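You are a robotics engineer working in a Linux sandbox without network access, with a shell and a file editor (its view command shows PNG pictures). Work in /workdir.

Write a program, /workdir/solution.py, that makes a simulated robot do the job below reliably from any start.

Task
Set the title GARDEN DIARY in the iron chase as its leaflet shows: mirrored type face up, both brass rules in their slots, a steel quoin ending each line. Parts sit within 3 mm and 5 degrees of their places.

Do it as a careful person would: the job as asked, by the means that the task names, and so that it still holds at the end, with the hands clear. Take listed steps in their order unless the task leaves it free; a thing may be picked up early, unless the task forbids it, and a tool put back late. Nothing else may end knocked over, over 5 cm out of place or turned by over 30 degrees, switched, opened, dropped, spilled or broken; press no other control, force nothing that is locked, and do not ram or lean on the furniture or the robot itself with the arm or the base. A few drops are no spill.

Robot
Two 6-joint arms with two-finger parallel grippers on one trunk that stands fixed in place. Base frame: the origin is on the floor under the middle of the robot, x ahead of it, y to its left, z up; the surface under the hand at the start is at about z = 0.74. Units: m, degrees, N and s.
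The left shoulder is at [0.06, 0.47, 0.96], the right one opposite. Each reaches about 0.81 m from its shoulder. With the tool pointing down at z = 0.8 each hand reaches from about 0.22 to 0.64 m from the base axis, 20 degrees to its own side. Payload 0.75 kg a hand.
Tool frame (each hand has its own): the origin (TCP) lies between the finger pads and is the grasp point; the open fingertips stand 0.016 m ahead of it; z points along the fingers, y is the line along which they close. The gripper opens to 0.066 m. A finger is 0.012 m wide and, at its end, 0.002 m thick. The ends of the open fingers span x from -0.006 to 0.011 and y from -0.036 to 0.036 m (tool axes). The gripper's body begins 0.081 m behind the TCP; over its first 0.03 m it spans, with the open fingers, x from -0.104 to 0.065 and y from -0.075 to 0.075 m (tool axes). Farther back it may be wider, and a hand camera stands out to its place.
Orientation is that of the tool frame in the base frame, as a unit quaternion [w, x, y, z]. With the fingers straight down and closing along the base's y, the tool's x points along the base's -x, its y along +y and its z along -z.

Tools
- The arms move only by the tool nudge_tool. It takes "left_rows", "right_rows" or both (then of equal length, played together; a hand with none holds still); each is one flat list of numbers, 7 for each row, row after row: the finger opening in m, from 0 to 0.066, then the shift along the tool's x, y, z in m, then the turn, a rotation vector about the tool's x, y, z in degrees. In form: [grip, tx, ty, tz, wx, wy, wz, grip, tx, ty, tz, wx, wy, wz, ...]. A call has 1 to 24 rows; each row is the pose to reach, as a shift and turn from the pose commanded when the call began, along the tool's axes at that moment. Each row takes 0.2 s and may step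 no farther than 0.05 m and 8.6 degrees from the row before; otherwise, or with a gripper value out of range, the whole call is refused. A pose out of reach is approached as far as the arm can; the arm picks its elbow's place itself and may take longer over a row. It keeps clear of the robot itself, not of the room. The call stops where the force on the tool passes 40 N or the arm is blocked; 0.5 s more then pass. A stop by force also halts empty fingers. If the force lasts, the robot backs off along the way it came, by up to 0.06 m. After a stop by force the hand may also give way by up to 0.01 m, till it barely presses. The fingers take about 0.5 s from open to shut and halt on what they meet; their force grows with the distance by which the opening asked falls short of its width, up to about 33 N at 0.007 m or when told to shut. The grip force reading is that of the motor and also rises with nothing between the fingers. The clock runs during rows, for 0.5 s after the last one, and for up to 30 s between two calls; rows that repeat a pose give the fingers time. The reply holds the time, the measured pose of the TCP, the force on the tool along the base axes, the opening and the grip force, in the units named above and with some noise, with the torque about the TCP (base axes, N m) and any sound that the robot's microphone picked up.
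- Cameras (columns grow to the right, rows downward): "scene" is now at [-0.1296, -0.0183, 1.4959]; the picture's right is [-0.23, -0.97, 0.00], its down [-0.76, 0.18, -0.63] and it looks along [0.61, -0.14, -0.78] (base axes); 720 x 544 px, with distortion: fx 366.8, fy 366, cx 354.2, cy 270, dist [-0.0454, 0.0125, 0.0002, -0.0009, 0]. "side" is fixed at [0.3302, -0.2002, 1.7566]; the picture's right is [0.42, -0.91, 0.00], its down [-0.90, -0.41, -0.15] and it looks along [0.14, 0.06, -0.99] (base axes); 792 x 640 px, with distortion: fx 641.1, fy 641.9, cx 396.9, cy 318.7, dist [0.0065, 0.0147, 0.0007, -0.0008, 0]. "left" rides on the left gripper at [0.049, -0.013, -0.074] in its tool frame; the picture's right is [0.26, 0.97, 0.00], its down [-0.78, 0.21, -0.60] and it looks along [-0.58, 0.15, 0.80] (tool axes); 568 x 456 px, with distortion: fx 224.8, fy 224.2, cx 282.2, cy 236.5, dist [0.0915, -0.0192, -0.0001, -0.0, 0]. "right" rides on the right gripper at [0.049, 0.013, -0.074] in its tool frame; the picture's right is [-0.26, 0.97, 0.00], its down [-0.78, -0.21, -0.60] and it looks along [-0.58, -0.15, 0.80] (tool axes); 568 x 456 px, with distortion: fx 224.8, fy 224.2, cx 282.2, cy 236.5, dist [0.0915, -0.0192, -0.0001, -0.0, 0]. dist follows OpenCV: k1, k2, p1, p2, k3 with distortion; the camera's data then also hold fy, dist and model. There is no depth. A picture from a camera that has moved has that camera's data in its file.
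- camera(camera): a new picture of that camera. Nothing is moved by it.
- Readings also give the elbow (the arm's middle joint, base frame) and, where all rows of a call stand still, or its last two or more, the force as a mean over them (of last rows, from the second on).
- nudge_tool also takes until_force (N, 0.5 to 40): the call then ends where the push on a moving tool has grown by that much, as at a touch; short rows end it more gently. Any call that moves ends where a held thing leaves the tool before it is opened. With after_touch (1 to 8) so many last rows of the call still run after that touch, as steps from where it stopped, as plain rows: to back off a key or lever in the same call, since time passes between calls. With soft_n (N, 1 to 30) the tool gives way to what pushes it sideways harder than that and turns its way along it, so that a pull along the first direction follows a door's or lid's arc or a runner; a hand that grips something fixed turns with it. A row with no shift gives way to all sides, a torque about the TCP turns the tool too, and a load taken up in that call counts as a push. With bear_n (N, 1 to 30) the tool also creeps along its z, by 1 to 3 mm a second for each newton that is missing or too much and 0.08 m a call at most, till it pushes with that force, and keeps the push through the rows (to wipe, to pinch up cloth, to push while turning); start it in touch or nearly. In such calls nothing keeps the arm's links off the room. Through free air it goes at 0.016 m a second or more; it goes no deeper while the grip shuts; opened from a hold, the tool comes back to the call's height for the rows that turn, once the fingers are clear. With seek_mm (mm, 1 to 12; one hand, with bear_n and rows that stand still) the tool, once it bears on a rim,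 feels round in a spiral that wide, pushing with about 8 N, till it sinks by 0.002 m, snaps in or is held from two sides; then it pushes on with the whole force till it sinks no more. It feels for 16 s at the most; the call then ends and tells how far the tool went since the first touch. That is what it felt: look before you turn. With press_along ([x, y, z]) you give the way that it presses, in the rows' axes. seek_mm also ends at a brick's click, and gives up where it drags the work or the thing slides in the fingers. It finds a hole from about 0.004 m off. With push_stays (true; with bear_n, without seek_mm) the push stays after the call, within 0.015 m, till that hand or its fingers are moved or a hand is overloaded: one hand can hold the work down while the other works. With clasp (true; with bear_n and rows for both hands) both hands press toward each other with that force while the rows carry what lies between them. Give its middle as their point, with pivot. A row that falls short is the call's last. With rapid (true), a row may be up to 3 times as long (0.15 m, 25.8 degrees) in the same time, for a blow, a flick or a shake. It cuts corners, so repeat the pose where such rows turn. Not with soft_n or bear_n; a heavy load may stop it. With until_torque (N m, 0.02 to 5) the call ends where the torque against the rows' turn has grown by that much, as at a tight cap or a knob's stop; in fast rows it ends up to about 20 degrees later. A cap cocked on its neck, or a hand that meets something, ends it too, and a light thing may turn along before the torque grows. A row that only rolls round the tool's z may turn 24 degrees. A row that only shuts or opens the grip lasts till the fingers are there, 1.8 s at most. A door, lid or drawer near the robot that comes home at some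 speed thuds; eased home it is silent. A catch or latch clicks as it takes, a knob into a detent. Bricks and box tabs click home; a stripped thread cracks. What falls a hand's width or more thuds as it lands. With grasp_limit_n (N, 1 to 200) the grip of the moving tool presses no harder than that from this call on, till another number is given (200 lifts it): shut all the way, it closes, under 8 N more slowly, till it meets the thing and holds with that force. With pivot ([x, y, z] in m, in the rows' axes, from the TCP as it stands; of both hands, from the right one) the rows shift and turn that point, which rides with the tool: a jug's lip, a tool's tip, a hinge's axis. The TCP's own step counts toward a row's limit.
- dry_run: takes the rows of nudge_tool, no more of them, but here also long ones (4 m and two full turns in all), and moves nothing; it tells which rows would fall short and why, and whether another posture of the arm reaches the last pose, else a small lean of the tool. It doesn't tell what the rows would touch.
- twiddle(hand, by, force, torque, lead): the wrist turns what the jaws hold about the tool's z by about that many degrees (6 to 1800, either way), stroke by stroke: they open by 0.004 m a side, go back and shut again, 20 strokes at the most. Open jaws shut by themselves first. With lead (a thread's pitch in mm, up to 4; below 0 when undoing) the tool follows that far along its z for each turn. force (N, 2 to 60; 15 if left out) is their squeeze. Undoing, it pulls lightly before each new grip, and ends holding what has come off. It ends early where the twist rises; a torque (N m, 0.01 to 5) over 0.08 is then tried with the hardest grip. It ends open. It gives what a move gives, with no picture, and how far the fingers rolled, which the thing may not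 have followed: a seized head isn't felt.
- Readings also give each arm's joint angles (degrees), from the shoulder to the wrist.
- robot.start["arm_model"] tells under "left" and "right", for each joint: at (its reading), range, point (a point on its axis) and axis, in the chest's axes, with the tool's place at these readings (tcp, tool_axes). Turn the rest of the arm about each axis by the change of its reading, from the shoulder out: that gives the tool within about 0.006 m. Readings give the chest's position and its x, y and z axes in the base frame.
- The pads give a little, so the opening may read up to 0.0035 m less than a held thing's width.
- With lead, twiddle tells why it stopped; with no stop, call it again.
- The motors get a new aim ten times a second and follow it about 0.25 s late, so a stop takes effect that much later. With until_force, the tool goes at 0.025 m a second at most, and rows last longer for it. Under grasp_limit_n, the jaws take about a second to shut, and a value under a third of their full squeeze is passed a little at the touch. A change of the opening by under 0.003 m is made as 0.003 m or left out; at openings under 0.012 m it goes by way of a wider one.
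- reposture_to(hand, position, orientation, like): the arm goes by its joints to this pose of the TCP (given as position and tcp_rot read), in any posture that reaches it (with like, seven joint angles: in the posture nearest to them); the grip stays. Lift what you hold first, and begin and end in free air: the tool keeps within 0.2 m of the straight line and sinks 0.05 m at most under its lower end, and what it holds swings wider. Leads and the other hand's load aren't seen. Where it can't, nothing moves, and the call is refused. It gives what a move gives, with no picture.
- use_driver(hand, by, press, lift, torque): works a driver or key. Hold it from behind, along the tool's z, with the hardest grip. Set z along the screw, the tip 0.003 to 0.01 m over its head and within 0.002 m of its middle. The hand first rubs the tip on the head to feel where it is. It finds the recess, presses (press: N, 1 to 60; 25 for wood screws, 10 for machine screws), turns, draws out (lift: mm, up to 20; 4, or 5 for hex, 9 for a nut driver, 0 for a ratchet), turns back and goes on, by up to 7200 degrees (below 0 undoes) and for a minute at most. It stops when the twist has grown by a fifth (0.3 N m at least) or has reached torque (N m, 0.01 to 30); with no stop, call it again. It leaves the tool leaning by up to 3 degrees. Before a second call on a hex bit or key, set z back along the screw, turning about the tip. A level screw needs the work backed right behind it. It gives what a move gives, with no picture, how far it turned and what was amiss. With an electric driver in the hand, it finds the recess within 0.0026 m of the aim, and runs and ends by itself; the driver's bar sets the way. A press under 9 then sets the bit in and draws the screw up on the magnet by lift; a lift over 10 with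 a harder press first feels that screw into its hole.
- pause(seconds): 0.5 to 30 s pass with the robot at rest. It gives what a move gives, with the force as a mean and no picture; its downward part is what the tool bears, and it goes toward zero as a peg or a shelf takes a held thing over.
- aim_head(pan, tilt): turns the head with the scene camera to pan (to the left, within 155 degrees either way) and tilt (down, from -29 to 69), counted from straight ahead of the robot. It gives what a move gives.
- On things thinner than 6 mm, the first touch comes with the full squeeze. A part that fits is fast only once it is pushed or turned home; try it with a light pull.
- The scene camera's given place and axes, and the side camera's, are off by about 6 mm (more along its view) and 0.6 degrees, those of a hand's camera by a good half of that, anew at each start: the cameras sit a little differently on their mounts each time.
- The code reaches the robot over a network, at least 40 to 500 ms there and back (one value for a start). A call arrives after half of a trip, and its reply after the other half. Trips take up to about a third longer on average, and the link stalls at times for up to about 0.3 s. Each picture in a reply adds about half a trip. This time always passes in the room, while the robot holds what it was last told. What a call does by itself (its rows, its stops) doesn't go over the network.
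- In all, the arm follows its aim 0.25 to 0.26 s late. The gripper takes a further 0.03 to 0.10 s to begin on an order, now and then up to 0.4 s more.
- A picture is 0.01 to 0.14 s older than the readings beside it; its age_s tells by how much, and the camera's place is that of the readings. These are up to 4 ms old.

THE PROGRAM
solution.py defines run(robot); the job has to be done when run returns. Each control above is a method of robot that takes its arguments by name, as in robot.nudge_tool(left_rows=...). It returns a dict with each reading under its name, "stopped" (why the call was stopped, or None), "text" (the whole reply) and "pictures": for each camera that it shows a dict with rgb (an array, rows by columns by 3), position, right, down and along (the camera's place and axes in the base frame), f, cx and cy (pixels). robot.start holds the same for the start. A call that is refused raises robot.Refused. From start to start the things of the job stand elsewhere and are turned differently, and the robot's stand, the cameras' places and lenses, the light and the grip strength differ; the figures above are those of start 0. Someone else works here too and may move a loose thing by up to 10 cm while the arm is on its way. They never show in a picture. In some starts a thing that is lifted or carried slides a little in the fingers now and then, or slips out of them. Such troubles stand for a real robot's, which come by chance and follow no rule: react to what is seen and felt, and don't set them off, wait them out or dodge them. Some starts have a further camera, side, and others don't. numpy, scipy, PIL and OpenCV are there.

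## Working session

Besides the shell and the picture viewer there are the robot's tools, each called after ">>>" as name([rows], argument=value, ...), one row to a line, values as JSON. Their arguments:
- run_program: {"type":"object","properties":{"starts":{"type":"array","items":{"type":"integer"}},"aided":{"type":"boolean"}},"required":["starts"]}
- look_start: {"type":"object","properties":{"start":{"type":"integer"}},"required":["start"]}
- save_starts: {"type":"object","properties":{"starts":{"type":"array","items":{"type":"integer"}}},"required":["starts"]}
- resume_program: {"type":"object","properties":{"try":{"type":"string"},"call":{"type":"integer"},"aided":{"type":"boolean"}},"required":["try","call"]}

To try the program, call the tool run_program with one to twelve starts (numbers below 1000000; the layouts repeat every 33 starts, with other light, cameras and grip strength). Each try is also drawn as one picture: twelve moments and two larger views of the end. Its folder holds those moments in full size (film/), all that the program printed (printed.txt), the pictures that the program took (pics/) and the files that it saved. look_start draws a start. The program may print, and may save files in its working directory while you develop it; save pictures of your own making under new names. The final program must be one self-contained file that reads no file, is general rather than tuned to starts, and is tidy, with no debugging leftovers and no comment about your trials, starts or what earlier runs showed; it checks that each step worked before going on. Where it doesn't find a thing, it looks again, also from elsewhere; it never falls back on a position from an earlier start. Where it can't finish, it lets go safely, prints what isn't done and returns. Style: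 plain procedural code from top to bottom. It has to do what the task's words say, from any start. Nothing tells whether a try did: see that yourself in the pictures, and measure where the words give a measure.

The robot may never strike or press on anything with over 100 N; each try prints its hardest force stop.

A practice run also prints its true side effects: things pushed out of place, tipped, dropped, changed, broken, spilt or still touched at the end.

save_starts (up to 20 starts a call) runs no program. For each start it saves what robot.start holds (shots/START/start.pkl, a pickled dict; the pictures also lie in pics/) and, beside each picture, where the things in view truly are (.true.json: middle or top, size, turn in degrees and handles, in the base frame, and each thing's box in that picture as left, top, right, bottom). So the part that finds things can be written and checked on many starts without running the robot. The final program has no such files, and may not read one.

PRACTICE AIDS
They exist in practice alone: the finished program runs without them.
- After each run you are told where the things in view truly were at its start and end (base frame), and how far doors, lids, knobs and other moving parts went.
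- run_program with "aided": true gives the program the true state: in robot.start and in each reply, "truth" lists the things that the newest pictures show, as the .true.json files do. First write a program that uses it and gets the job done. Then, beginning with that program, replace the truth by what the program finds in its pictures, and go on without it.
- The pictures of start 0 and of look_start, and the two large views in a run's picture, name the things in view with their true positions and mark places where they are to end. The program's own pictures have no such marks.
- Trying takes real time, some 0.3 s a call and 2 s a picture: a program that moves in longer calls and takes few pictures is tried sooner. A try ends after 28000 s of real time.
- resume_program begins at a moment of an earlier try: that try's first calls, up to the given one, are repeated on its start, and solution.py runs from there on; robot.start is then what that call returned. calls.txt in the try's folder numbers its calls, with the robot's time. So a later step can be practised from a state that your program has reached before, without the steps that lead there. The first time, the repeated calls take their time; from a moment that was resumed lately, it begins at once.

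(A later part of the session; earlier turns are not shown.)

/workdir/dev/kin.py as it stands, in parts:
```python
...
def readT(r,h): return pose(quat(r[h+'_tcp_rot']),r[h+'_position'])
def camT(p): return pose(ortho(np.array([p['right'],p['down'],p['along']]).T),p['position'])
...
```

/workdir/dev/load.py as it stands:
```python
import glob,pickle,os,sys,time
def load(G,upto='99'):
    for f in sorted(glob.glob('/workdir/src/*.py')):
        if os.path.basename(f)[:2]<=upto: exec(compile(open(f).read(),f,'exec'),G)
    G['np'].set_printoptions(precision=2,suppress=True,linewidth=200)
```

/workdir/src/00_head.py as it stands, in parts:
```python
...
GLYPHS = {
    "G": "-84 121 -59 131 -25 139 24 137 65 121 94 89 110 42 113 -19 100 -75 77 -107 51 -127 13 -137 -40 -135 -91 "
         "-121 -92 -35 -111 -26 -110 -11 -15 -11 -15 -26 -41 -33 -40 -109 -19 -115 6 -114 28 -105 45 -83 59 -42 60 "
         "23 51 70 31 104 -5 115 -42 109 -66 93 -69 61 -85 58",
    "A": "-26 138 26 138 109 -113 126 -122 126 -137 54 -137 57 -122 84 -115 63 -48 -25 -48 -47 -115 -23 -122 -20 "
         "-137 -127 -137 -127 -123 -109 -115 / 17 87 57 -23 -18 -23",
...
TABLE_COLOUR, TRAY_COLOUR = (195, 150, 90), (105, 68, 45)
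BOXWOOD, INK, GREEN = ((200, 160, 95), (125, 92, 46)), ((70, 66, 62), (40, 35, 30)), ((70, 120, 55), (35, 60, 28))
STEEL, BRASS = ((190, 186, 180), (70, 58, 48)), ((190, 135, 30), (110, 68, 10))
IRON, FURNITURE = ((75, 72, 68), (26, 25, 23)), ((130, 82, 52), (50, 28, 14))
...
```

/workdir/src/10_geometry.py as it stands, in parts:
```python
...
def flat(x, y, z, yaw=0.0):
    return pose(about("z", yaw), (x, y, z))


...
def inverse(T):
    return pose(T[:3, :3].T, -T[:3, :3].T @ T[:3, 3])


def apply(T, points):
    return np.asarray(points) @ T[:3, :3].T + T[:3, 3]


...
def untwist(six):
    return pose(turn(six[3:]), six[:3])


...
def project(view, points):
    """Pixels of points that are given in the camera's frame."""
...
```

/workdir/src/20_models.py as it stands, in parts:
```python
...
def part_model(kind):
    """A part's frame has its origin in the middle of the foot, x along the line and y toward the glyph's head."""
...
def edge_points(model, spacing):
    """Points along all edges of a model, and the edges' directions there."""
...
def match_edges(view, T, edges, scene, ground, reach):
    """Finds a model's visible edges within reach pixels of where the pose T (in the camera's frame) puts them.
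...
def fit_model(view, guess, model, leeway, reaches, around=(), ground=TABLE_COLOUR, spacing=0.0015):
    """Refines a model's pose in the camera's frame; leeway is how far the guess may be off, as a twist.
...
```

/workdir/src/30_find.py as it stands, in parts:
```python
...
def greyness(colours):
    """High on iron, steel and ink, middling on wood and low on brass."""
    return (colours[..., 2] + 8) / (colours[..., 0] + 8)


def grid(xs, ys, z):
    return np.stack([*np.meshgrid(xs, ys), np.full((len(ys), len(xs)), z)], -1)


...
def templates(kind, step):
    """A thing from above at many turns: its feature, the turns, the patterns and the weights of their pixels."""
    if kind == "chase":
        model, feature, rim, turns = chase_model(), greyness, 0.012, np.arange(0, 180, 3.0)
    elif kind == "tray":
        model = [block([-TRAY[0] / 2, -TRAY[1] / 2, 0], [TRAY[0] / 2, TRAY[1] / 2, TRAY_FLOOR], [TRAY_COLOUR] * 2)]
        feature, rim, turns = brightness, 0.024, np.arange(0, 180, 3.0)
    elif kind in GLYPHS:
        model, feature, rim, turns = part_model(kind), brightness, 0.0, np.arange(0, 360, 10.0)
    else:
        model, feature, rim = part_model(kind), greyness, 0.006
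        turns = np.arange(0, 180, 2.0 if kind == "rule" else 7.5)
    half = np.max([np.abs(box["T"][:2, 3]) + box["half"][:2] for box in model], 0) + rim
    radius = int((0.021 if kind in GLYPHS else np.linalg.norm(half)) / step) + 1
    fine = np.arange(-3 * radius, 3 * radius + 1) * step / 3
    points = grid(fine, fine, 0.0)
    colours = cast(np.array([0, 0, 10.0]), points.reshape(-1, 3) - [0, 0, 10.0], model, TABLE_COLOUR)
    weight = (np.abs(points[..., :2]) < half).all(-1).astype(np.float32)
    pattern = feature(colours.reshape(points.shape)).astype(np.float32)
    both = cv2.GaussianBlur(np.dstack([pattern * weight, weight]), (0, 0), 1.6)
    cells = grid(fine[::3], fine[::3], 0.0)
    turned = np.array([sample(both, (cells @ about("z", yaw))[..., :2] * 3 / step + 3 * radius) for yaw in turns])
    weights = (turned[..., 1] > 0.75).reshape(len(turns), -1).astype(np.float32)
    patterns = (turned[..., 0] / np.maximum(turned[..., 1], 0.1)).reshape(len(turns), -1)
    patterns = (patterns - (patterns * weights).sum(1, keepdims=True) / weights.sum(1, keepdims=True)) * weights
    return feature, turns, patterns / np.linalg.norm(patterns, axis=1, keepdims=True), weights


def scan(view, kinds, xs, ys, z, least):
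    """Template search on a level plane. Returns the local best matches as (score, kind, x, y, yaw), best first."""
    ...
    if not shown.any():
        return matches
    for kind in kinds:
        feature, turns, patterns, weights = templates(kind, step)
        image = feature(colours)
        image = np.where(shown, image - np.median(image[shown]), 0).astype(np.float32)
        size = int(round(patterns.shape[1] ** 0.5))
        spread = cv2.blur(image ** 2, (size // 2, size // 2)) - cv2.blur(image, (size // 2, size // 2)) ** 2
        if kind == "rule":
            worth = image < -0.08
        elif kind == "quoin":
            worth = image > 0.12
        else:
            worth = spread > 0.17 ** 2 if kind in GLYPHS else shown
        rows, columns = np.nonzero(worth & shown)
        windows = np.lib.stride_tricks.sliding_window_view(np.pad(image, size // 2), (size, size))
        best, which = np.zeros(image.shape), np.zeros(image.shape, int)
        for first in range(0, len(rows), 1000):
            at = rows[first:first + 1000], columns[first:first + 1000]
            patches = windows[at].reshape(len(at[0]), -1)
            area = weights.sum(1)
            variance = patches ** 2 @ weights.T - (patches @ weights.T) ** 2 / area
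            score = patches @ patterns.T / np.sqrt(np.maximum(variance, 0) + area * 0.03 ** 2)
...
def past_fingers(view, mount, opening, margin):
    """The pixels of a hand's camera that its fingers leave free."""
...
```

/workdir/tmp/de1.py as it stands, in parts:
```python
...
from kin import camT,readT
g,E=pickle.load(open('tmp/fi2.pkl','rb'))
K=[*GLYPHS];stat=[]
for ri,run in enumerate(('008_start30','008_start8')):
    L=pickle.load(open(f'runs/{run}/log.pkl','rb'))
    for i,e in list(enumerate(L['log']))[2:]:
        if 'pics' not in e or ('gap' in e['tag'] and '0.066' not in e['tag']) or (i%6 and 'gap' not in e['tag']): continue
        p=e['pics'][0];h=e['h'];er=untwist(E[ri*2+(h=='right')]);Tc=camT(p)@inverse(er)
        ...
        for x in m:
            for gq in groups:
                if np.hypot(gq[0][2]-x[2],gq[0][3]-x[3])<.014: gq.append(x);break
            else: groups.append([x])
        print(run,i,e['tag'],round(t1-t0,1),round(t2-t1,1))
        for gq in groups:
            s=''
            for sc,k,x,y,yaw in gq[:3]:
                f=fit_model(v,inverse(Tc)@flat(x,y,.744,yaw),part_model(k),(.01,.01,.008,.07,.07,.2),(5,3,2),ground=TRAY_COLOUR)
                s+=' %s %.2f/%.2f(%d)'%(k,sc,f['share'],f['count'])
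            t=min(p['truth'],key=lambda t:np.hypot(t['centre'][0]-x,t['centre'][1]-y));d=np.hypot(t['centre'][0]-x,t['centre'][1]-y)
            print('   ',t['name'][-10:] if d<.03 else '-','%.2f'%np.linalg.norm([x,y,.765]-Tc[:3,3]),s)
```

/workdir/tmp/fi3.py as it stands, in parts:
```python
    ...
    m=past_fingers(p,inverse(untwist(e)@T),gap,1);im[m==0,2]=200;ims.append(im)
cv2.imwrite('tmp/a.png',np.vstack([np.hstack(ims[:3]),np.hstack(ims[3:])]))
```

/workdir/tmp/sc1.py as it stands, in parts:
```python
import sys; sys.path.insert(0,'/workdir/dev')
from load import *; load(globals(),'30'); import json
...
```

```bash
cd /workdir && export OPENBLAS_NUM_THREADS=1 && python - <<'E'
s=open('src/30_find.py').read()
s=s.replace("part_model(kind), brightness, 0.0,","part_model(kind), greyness, 0.002,").replace("(0.021 if kind in GLYPHS else np.linalg.norm(half))","np.linalg.norm(half)")
s=s.replace("spread > 0.17 ** 2","spread > 0.06 ** 2")
open('src/30_find.py','w').write(s)
s=open('src/00_head.py').read()
s=s.replace("(70, 58, 48)","(85, 60, 42)")
open('src/00_head.py','w').write(s)
s=open('tmp/de1.py').read()
s=s[:s.index("        print(run")].replace("(i%6 and","(i%3 and")+'''
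        for gq in groups:
            fs=[(fit_model(v,inverse(Tc)@flat(x,y,.744,yaw),part_model(k),(.01,.01,.008,.07,.07,.2),(5,3,2),ground=TRAY_COLOUR),sc,k,x,y) for sc,k,x,y,yaw in gq[:3]]
            j=int(np.argmax([f[0]['share'] for f in fs]));f,sc,k,x,y=fs[j]
            nm={'leaf':'leaf','quoin':'quoin','rule':'rule'}.get(k,'letter '+k.lower())
            ok=any(nm in t['name'] and np.hypot(t['centre'][0]-x,t['centre'][1]-y)<.035 for t in p['truth'])
            stat.append((ok,k,round(float(sc),2),round(f['share'],2),f['count'],j,round(float(np.linalg.norm([x,y,.765]-Tc[:3,3])),2)))
print(len(stat),'true',sum(s[0] for s in stat),'rank>0',[s[1:] for s in stat if s[0] and s[5]>0 and s[3]>.7])
print('true weak',[s[1:] for s in stat if s[0] and (s[3]<.8 or s[2]<.65)])
print('false strong',[s[1:] for s in stat if not s[0] and s[3]>.5])
'''
open('tmp/de1.py','w').write(s)
E
time python tmp/de1.py
```

```text
653 true 123 rank>0 [('N', 0.75, 0.96, 244, 1, 0.13), ('N', 0.73, 0.98, 181, 1, 0.14), ('D', 0.76, 0.95, 193, 1, 0.19), ('quoin', 0.88, 1.0, 76, 1, 0.14), ('D', 0.61, 0.96, 135, 1, 0.16), ('quoin', 0.81, 0.99, 69, 1, 0.13), ('A', 0.69, 0.98, 220, 1, 0.15), ('E', 0.71, 0.98, 218, 1, 0.13), ('quoin', 0.91, 1.0, 72, 1, 0.14), ('A', 0.76, 0.97, 225, 1, 0.12), ('E', 0.74, 0.96, 208, 1, 0.14), ('quoin', 0.87, 1.0, 77, 1, 0.18), ('quoin', 0.88, 1.0, 56, 1, 0.16), ('D', 0.74, 0.99, 210, 1, 0.14), ('quoin', 0.86, 1.0, 73, 1, 0.13), ('D', 0.7, 0.95, 211, 1, 0.21), ('quoin', 0.92, 1.0, 70, 1, 0.23), ('A', 0.71, 0.97, 108, 1, 0.13), ('N', 0.75, 0.97, 201, 1, 0.15), ('D', 0.71, 0.96, 137, 1, 0.18), ('D', 0.73, 0.93, 160, 1, 0.16), ('quoin', 0.9, 1.0, 91, 1, 0.15), ('quoin', 0.83, 1.0, 71, 1, 0.13), ('quoin', 0.9, 1.0, 71, 1, 0.15), ('A', 0.75, 0.97, 231, 1, 0.13), ('D', 0.67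, 0.9, 199, 1, 0.19), ('quoin', 0.91, 1.0, 95, 1, 0.18), ('quoin', 0.92, 1.0, 68, 1, 0.17), ('quoin', 0.84, 1.0, 74, 1, 0.13), ('quoin', 0.9, 1.0, 72, 1, 0.23)]
true weak [('rule', 0.77, 0.59, 203, 0, 0.18), ('I', 0.64, 0.89, 120, 0, 0.23), ('rule', 0.66, 0.59, 186, 0, 0.15), ('D', 0.61, 0.96, 135, 1, 0.16), ('rule', 0.58, 0.0, 0, 0, 0.19), ('rule', 0.57, 0.15, 41, 0, 0.15), ('leaf', 0.62, 0.36, 28, 0, 0.16), ('Y', 0.61, 0.95, 180, 0, 0.15)]
false strong [('quoin', 0.86, 1.0, 63, 1, 0.14), ('quoin', 0.73, 0.65, 46, 2, 0.24), ('quoin', 0.73, 0.63, 45, 0, 0.24), ('quoin', 0.72, 0.61, 43, 0, 0.25), ('quoin', 0.63, 0.58, 44, 1, 0.24), ('quoin', 0.85, 1.0, 66, 1, 0.15), ('quoin', 0.58, 0.65, 44, 1, 0.3), ('quoin', 0.62, 0.6, 42, 0, 0.27), ('quoin', 0.61, 0.61, 43, 0, 0.28), ('quoin', 0.78, 0.7, 50, 1, 0.24), ('quoin', 0.73, 0.65, 46, 2, 0.23), ('I', 0.77, 0.94, 103, 0, 0.16), ('quoin', 0.81, 1.0, 66, 1, 0.15), ('quoin', 0.58, 0.68, 39, 1, 0.25), ('quoin', 0.63, 0.61, 43, 1, 0.26), ('quoin', 0.61, 0.59, 42, 0, 0.25), ('quoin', 0.58, 0.65, 44, 0, 0.28), ('I', 0.65, 0.64, 82, 0, 0.14), ('quoin', 0.68, 0.63, 42, 0, 0.33), ('quoin', 0.71, 0.73, 36, 1, 0.22), ('quoin', 0.72, 0.61, 40, 1, 0.29), ('quoin', 0.71, 0.51, 27, 0, 0.24), ('quoin', 0.59, 0.78, 74, 0, 0.22), ('I', 0.74, 0.56, 63, 0, 0.28), ('I', 0.61, 0.51, 60, 0, 0.25), ('quoin', 0.68, 0.52, 31, 2, 0.19), ('quoin', 0.7, 0.66, 37, 1, 0.19), ('I', 0.62, 0.74, 103, 0, 0.2), ('quoin', 0.54, 0.54, 21, 2, 0.24), ('leaf', 0.6, 0.57, 65, 0, 0.25), ('quoin', 0.57, 1.0, 34, 2, 0.14), ('quoin', 0.7, 0.67, 48, 2, 0.24), ('quoin', 0.66, 0.67, 49, 2, 0.25), ('quoin', 0.75, 1.0, 57, 1, 0.15), ('quoin', 0.57, 0.61, 43, 1, 0.26), ('quoin', 0.56, 0.61, 43, 0, 0.27), ('quoin', 0.74, 0.65, 42, 1, 0.22), ('quoin', 0.76, 0.71, 55, 1, 0.22), ('quoin',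 0.69, 0.56, 39, 1, 0.36), ('quoin', 0.64, 0.63, 34, 1, 0.32), ('quoin', 0.8, 1.0, 66, 0, 0.17), ('quoin', 0.59, 0.59, 41, 0, 0.34), ('quoin', 0.59, 0.6, 42, 0, 0.33), ('quoin', 0.82, 1.0, 71, 1, 0.15), ('quoin', 0.8, 0.6, 42, 1, 0.34), ('quoin', 0.59, 0.63, 64, 0, 0.14), ('quoin', 0.69, 0.69, 50, 0, 0.23), ('quoin', 0.68, 0.74, 69, 0, 0.23), ('quoin', 0.61, 0.64, 58, 0, 0.2), ('quoin', 0.54, 0.56, 54, 0, 0.2), ('quoin', 0.54, 0.55, 52, 0, 0.21), ('quoin', 0.53, 0.52, 57, 0, 0.2), ('quoin', 0.51, 0.62, 51, 0, 0.2), ('quoin', 0.5, 0.61, 43, 2, 0.26), ('I', 0.67, 0.64, 49, 0, 0.14), ('rule', 0.57, 0.54, 182, 0, 0.23), ('quoin', 0.54, 0.59, 42, 1, 0.22), ('quoin', 0.55, 0.59, 41, 1, 0.23), ('rule', 0.62, 0.62, 141, 0, 0.28), ('quoin', 0.66, 0.59, 41, 0, 0.32), ('rule', 0.58, 0.52, 178, 0, 0.27), ('quoin', 0.55, 0.65, 37, 0, 0.3), ('quoin', 0.74, 0.69, 38, 1, 0.23)]
real	0m28.300s
user	0m27.949s
sys	0m0.340s
```

```bash
cd /workdir && export OPENBLAS_NUM_THREADS=1 && cat > tmp/ru1.py <<'E'
import sys; sys.path.insert(0,'/workdir/dev')
from load import *; load(globals(),'30')
from kin import camT,readT
g,E=pickle.load(open('tmp/fi2.pkl','rb'));ims=[]
for ri,run in enumerate(('008_start30','008_start8')):
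    L=pickle.load(open(f'runs/{run}/log.pkl','rb'))
    for i,e in list(enumerate(L['log']))[2:]:
        if 'pics' not in e or ('gap' in e['tag']): continue
        p=e['pics'][0];h=e['h'];er=untwist(E[ri*2+(h=='right')]);Tc=camT(p)@inverse(er)
        v=dict(p,image=p['rgb'].astype(np.float32),T=Tc,open=past_fingers(p,inverse(readT(e['r'],h))@Tc,.066,2))
        c=Tc[:2,3];xs=np.arange(-.25,.25,.002)+c[0];ys=np.arange(-.25,.25,.002)+c[1]
        m=scan(v,['rule'],xs,ys,.762,.64)
        if not m: continue
        sc,k,x,y,yaw=m[0];M=part_model(k)
        f=fit_model(v,inverse(Tc)@flat(x,y,.744,yaw),M,(.01,.01,.008,.07,.07,.2),(10,6,3,2),ground=TRAY_COLOUR)
        print(run[-2:],i,round(sc,2),round(f['share'],2),end='; ')
        if len(ims)>=8: continue
        P,uv,n,_=match_edges(v,f['T'],edge_points(M,.0015),M,TRAY_COLOUR,2)
        C=project(v,apply(f['T'],[[-.075,0,.02],[.075,0,.02]]));c=C.mean(0);d=C[1]-C[0];a=np.degrees(np.arctan2(d[1],d[0]));z=900/np.linalg.norm(d)
        A=cv2.getRotationMatrix2D(tuple(c),a,z);A[:,2]+=[500,130]-c
        im=cv2.warpAffine(p['rgb'][:,:,::-1],A,(1000,260),flags=cv2.INTER_CUBIC)
        for u in uv: cv2.circle(im,tuple((A@[*u,1]).round().astype(int)),1,(0,255,0),-1)
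        cv2.putText(im,'%d %.2f'%(i,f['share']),(5,20),0,.7,(255,255,255),2);ims.append(im)
cv2.imwrite('tmp/a.png',np.vstack([np.hstack(ims[k:k+2]) for k in range(0,len(ims)-1,2)]))
E
python tmp/ru1.py
```

```text
30 2 0.82 0.3; 30 3 0.7 0.31; 30 5 0.79 0.2; 30 8 0.66 0.28; 30 9 0.7 0.31; 30 12 0.79 0.27; 30 14 0.67 0.19; 30 17 0.66 0.23; 30 18 0.78 0.28; 30 20 0.77 0.27; 30 21 0.73 0.28; 30 23 0.77 0.96; 30 24 0.69 0.25; 30 25 0.71 0.62; 30 34 0.7 0.06; 30 37 0.73 0.25; 30 38 0.83 0.17; 30 40 0.67 0.24; 30 44 0.69 0.3; 30 46 0.8 0.31; 30 53 0.82 0.31; t8 2 0.83 0.29; t8 3 0.7 0.32; t8 5 0.83 0.31; t8 9 0.65 0.31; t8 12 0.75 0.27; t8 14 0.83 0.28; t8 18 0.73 0.23; t8 20 0.82 0.29; t8 23 0.82 0.66; t8 24 0.84 0.24; t8 25 0.84 0.86; t8 37 0.69 0.25; t8 38 0.76 0.31; t8 44 0.65 0.31; t8 46 0.79 0.26; t8 48 0.76 0.56; t8 53 0.81 0.3; 
```

View /workdir/tmp/a.png

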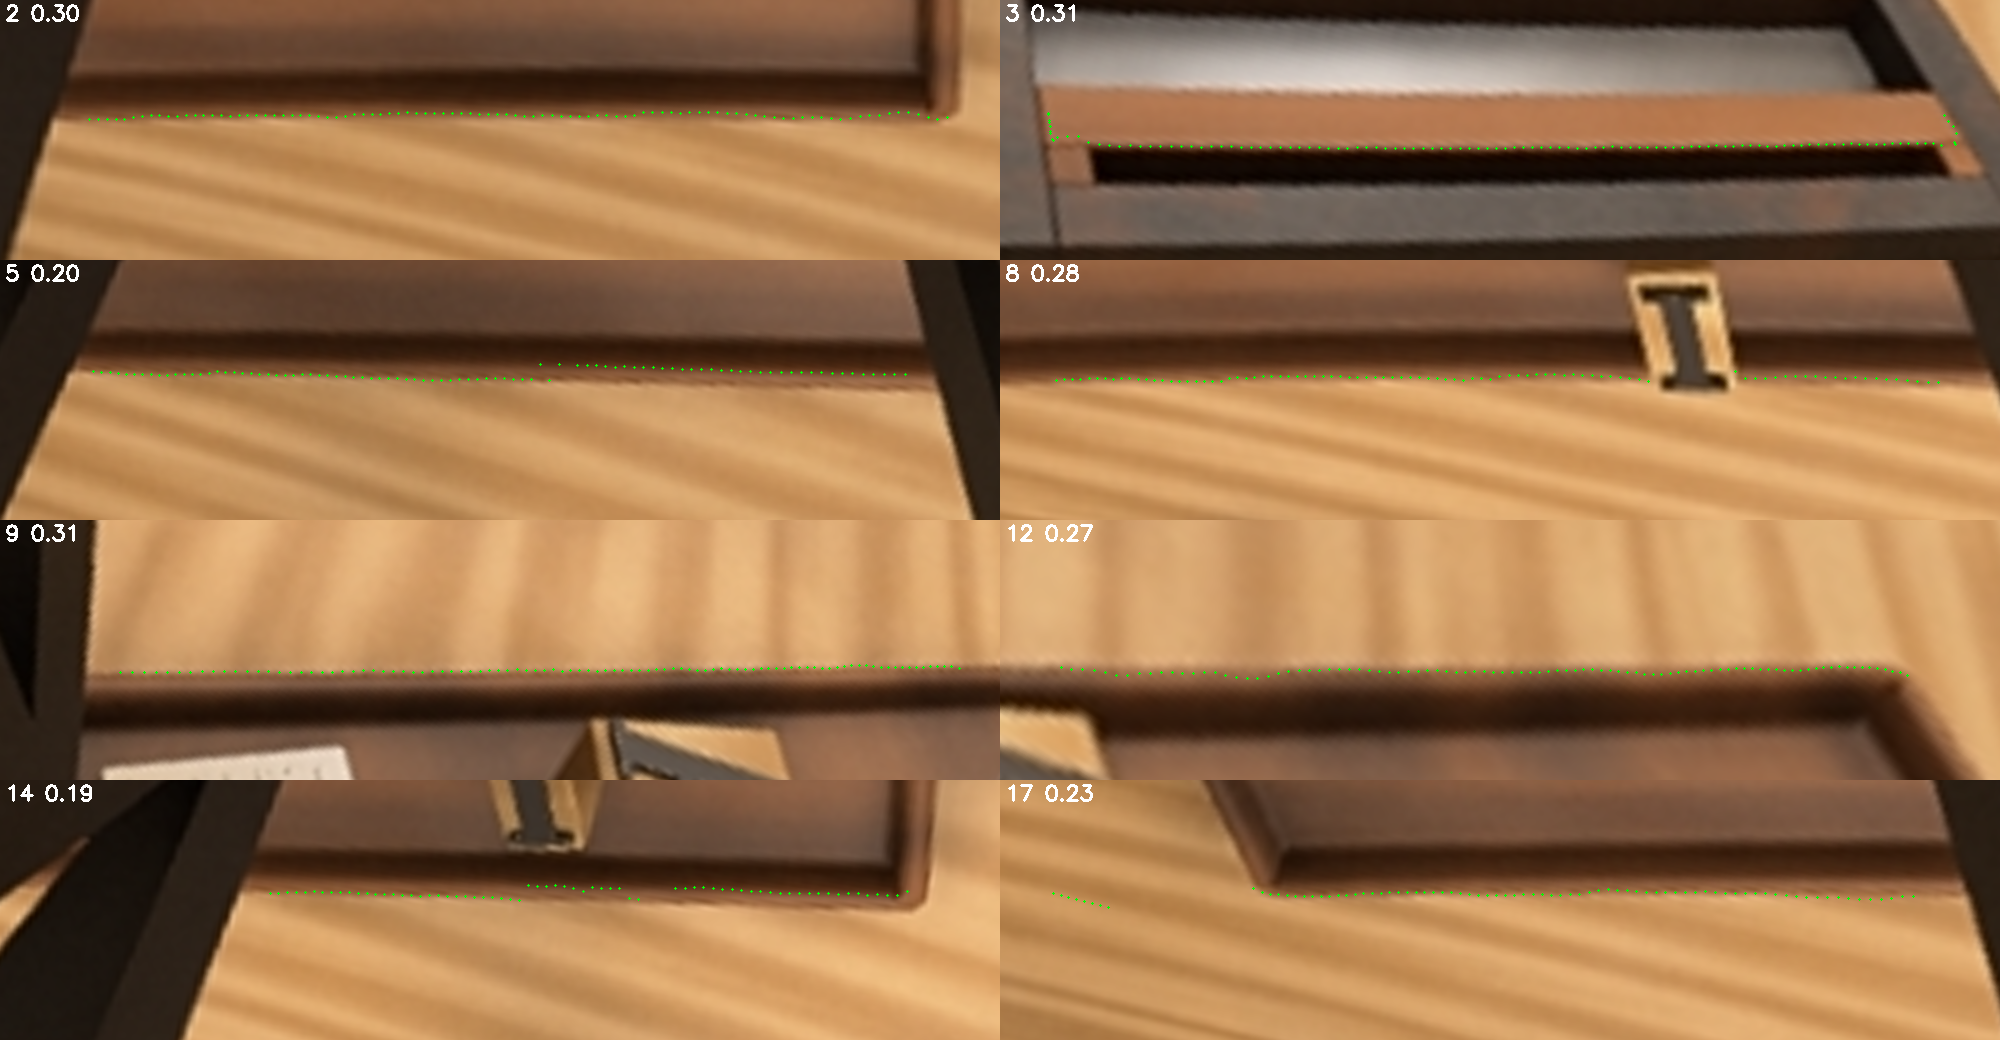

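```bash
cd /workdir && export OPENBLAS_NUM_THREADS=1 && python - <<'E'
s=open('src/30_find.py').read()
s=s.replace('''    """High on iron, steel and ink, middling on wood and low on brass."""''','''    """High on iron, steel and ink, low on wood."""''')
s=s.replace('''def grid(xs''','''def yellowness(colours):
    """High on brass."""
    return (colours[..., 1] - colours[..., 2]) / (colours[..., 1] + 15)


def grid(xs''')
s=s.replace('''    else:
        model, feature, rim = part_model(kind), greyness, 0.006
        turns = np.arange(0, 180, 2.0 if kind == "rule" else 7.5)
''','''    elif kind == "quoin":
        model, feature, rim, turns = part_model(kind), greyness, 0.006, np.arange(0, 180, 7.5)
    else:
        model, feature, rim, turns = part_model(kind), yellowness, 0.010, np.arange(0, 180, 2.0)
''')
s=s.replace('''        if kind == "rule":
            worth = image < -0.08
        elif kind == "quoin":
            worth = image > 0.12
''','''        if kind in ("rule", "quoin"):
            worth = image > 0.18
''')
open('src/30_find.py','w').write(s)
E
sed -i 's/.762,.64/.762,.5/' tmp/ru1.py; python tmp/ru1.py
```

```text
30 8 0.52 0.26; 30 11 0.72 0.44; 30 12 0.87 0.57; 30 17 0.69 0.53; 30 18 0.79 0.68; 30 21 0.56 0.28; 30 23 0.87 0.96; 30 24 0.82 0.74; 30 25 0.85 0.62; 30 40 0.54 0.41; 30 41 0.62 0.5; 30 46 0.65 0.78; 30 47 0.56 0.53; 30 48 0.52 0.0; 30 49 0.53 0.14; t8 9 0.56 0.55; t8 11 0.67 0.5; t8 12 0.57 0.49; t8 17 0.65 0.59; t8 18 0.74 0.7; t8 19 0.51 0.66; t8 21 0.59 0.0; t8 23 0.9 0.66; t8 24 0.85 0.99; t8 25 0.92 0.86; t8 40 0.6 0.52; t8 41 0.65 0.45; t8 46 0.69 0.66; t8 47 0.63 0.53; t8 48 0.63 0.55; t8 49 0.55 0.61; 
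```

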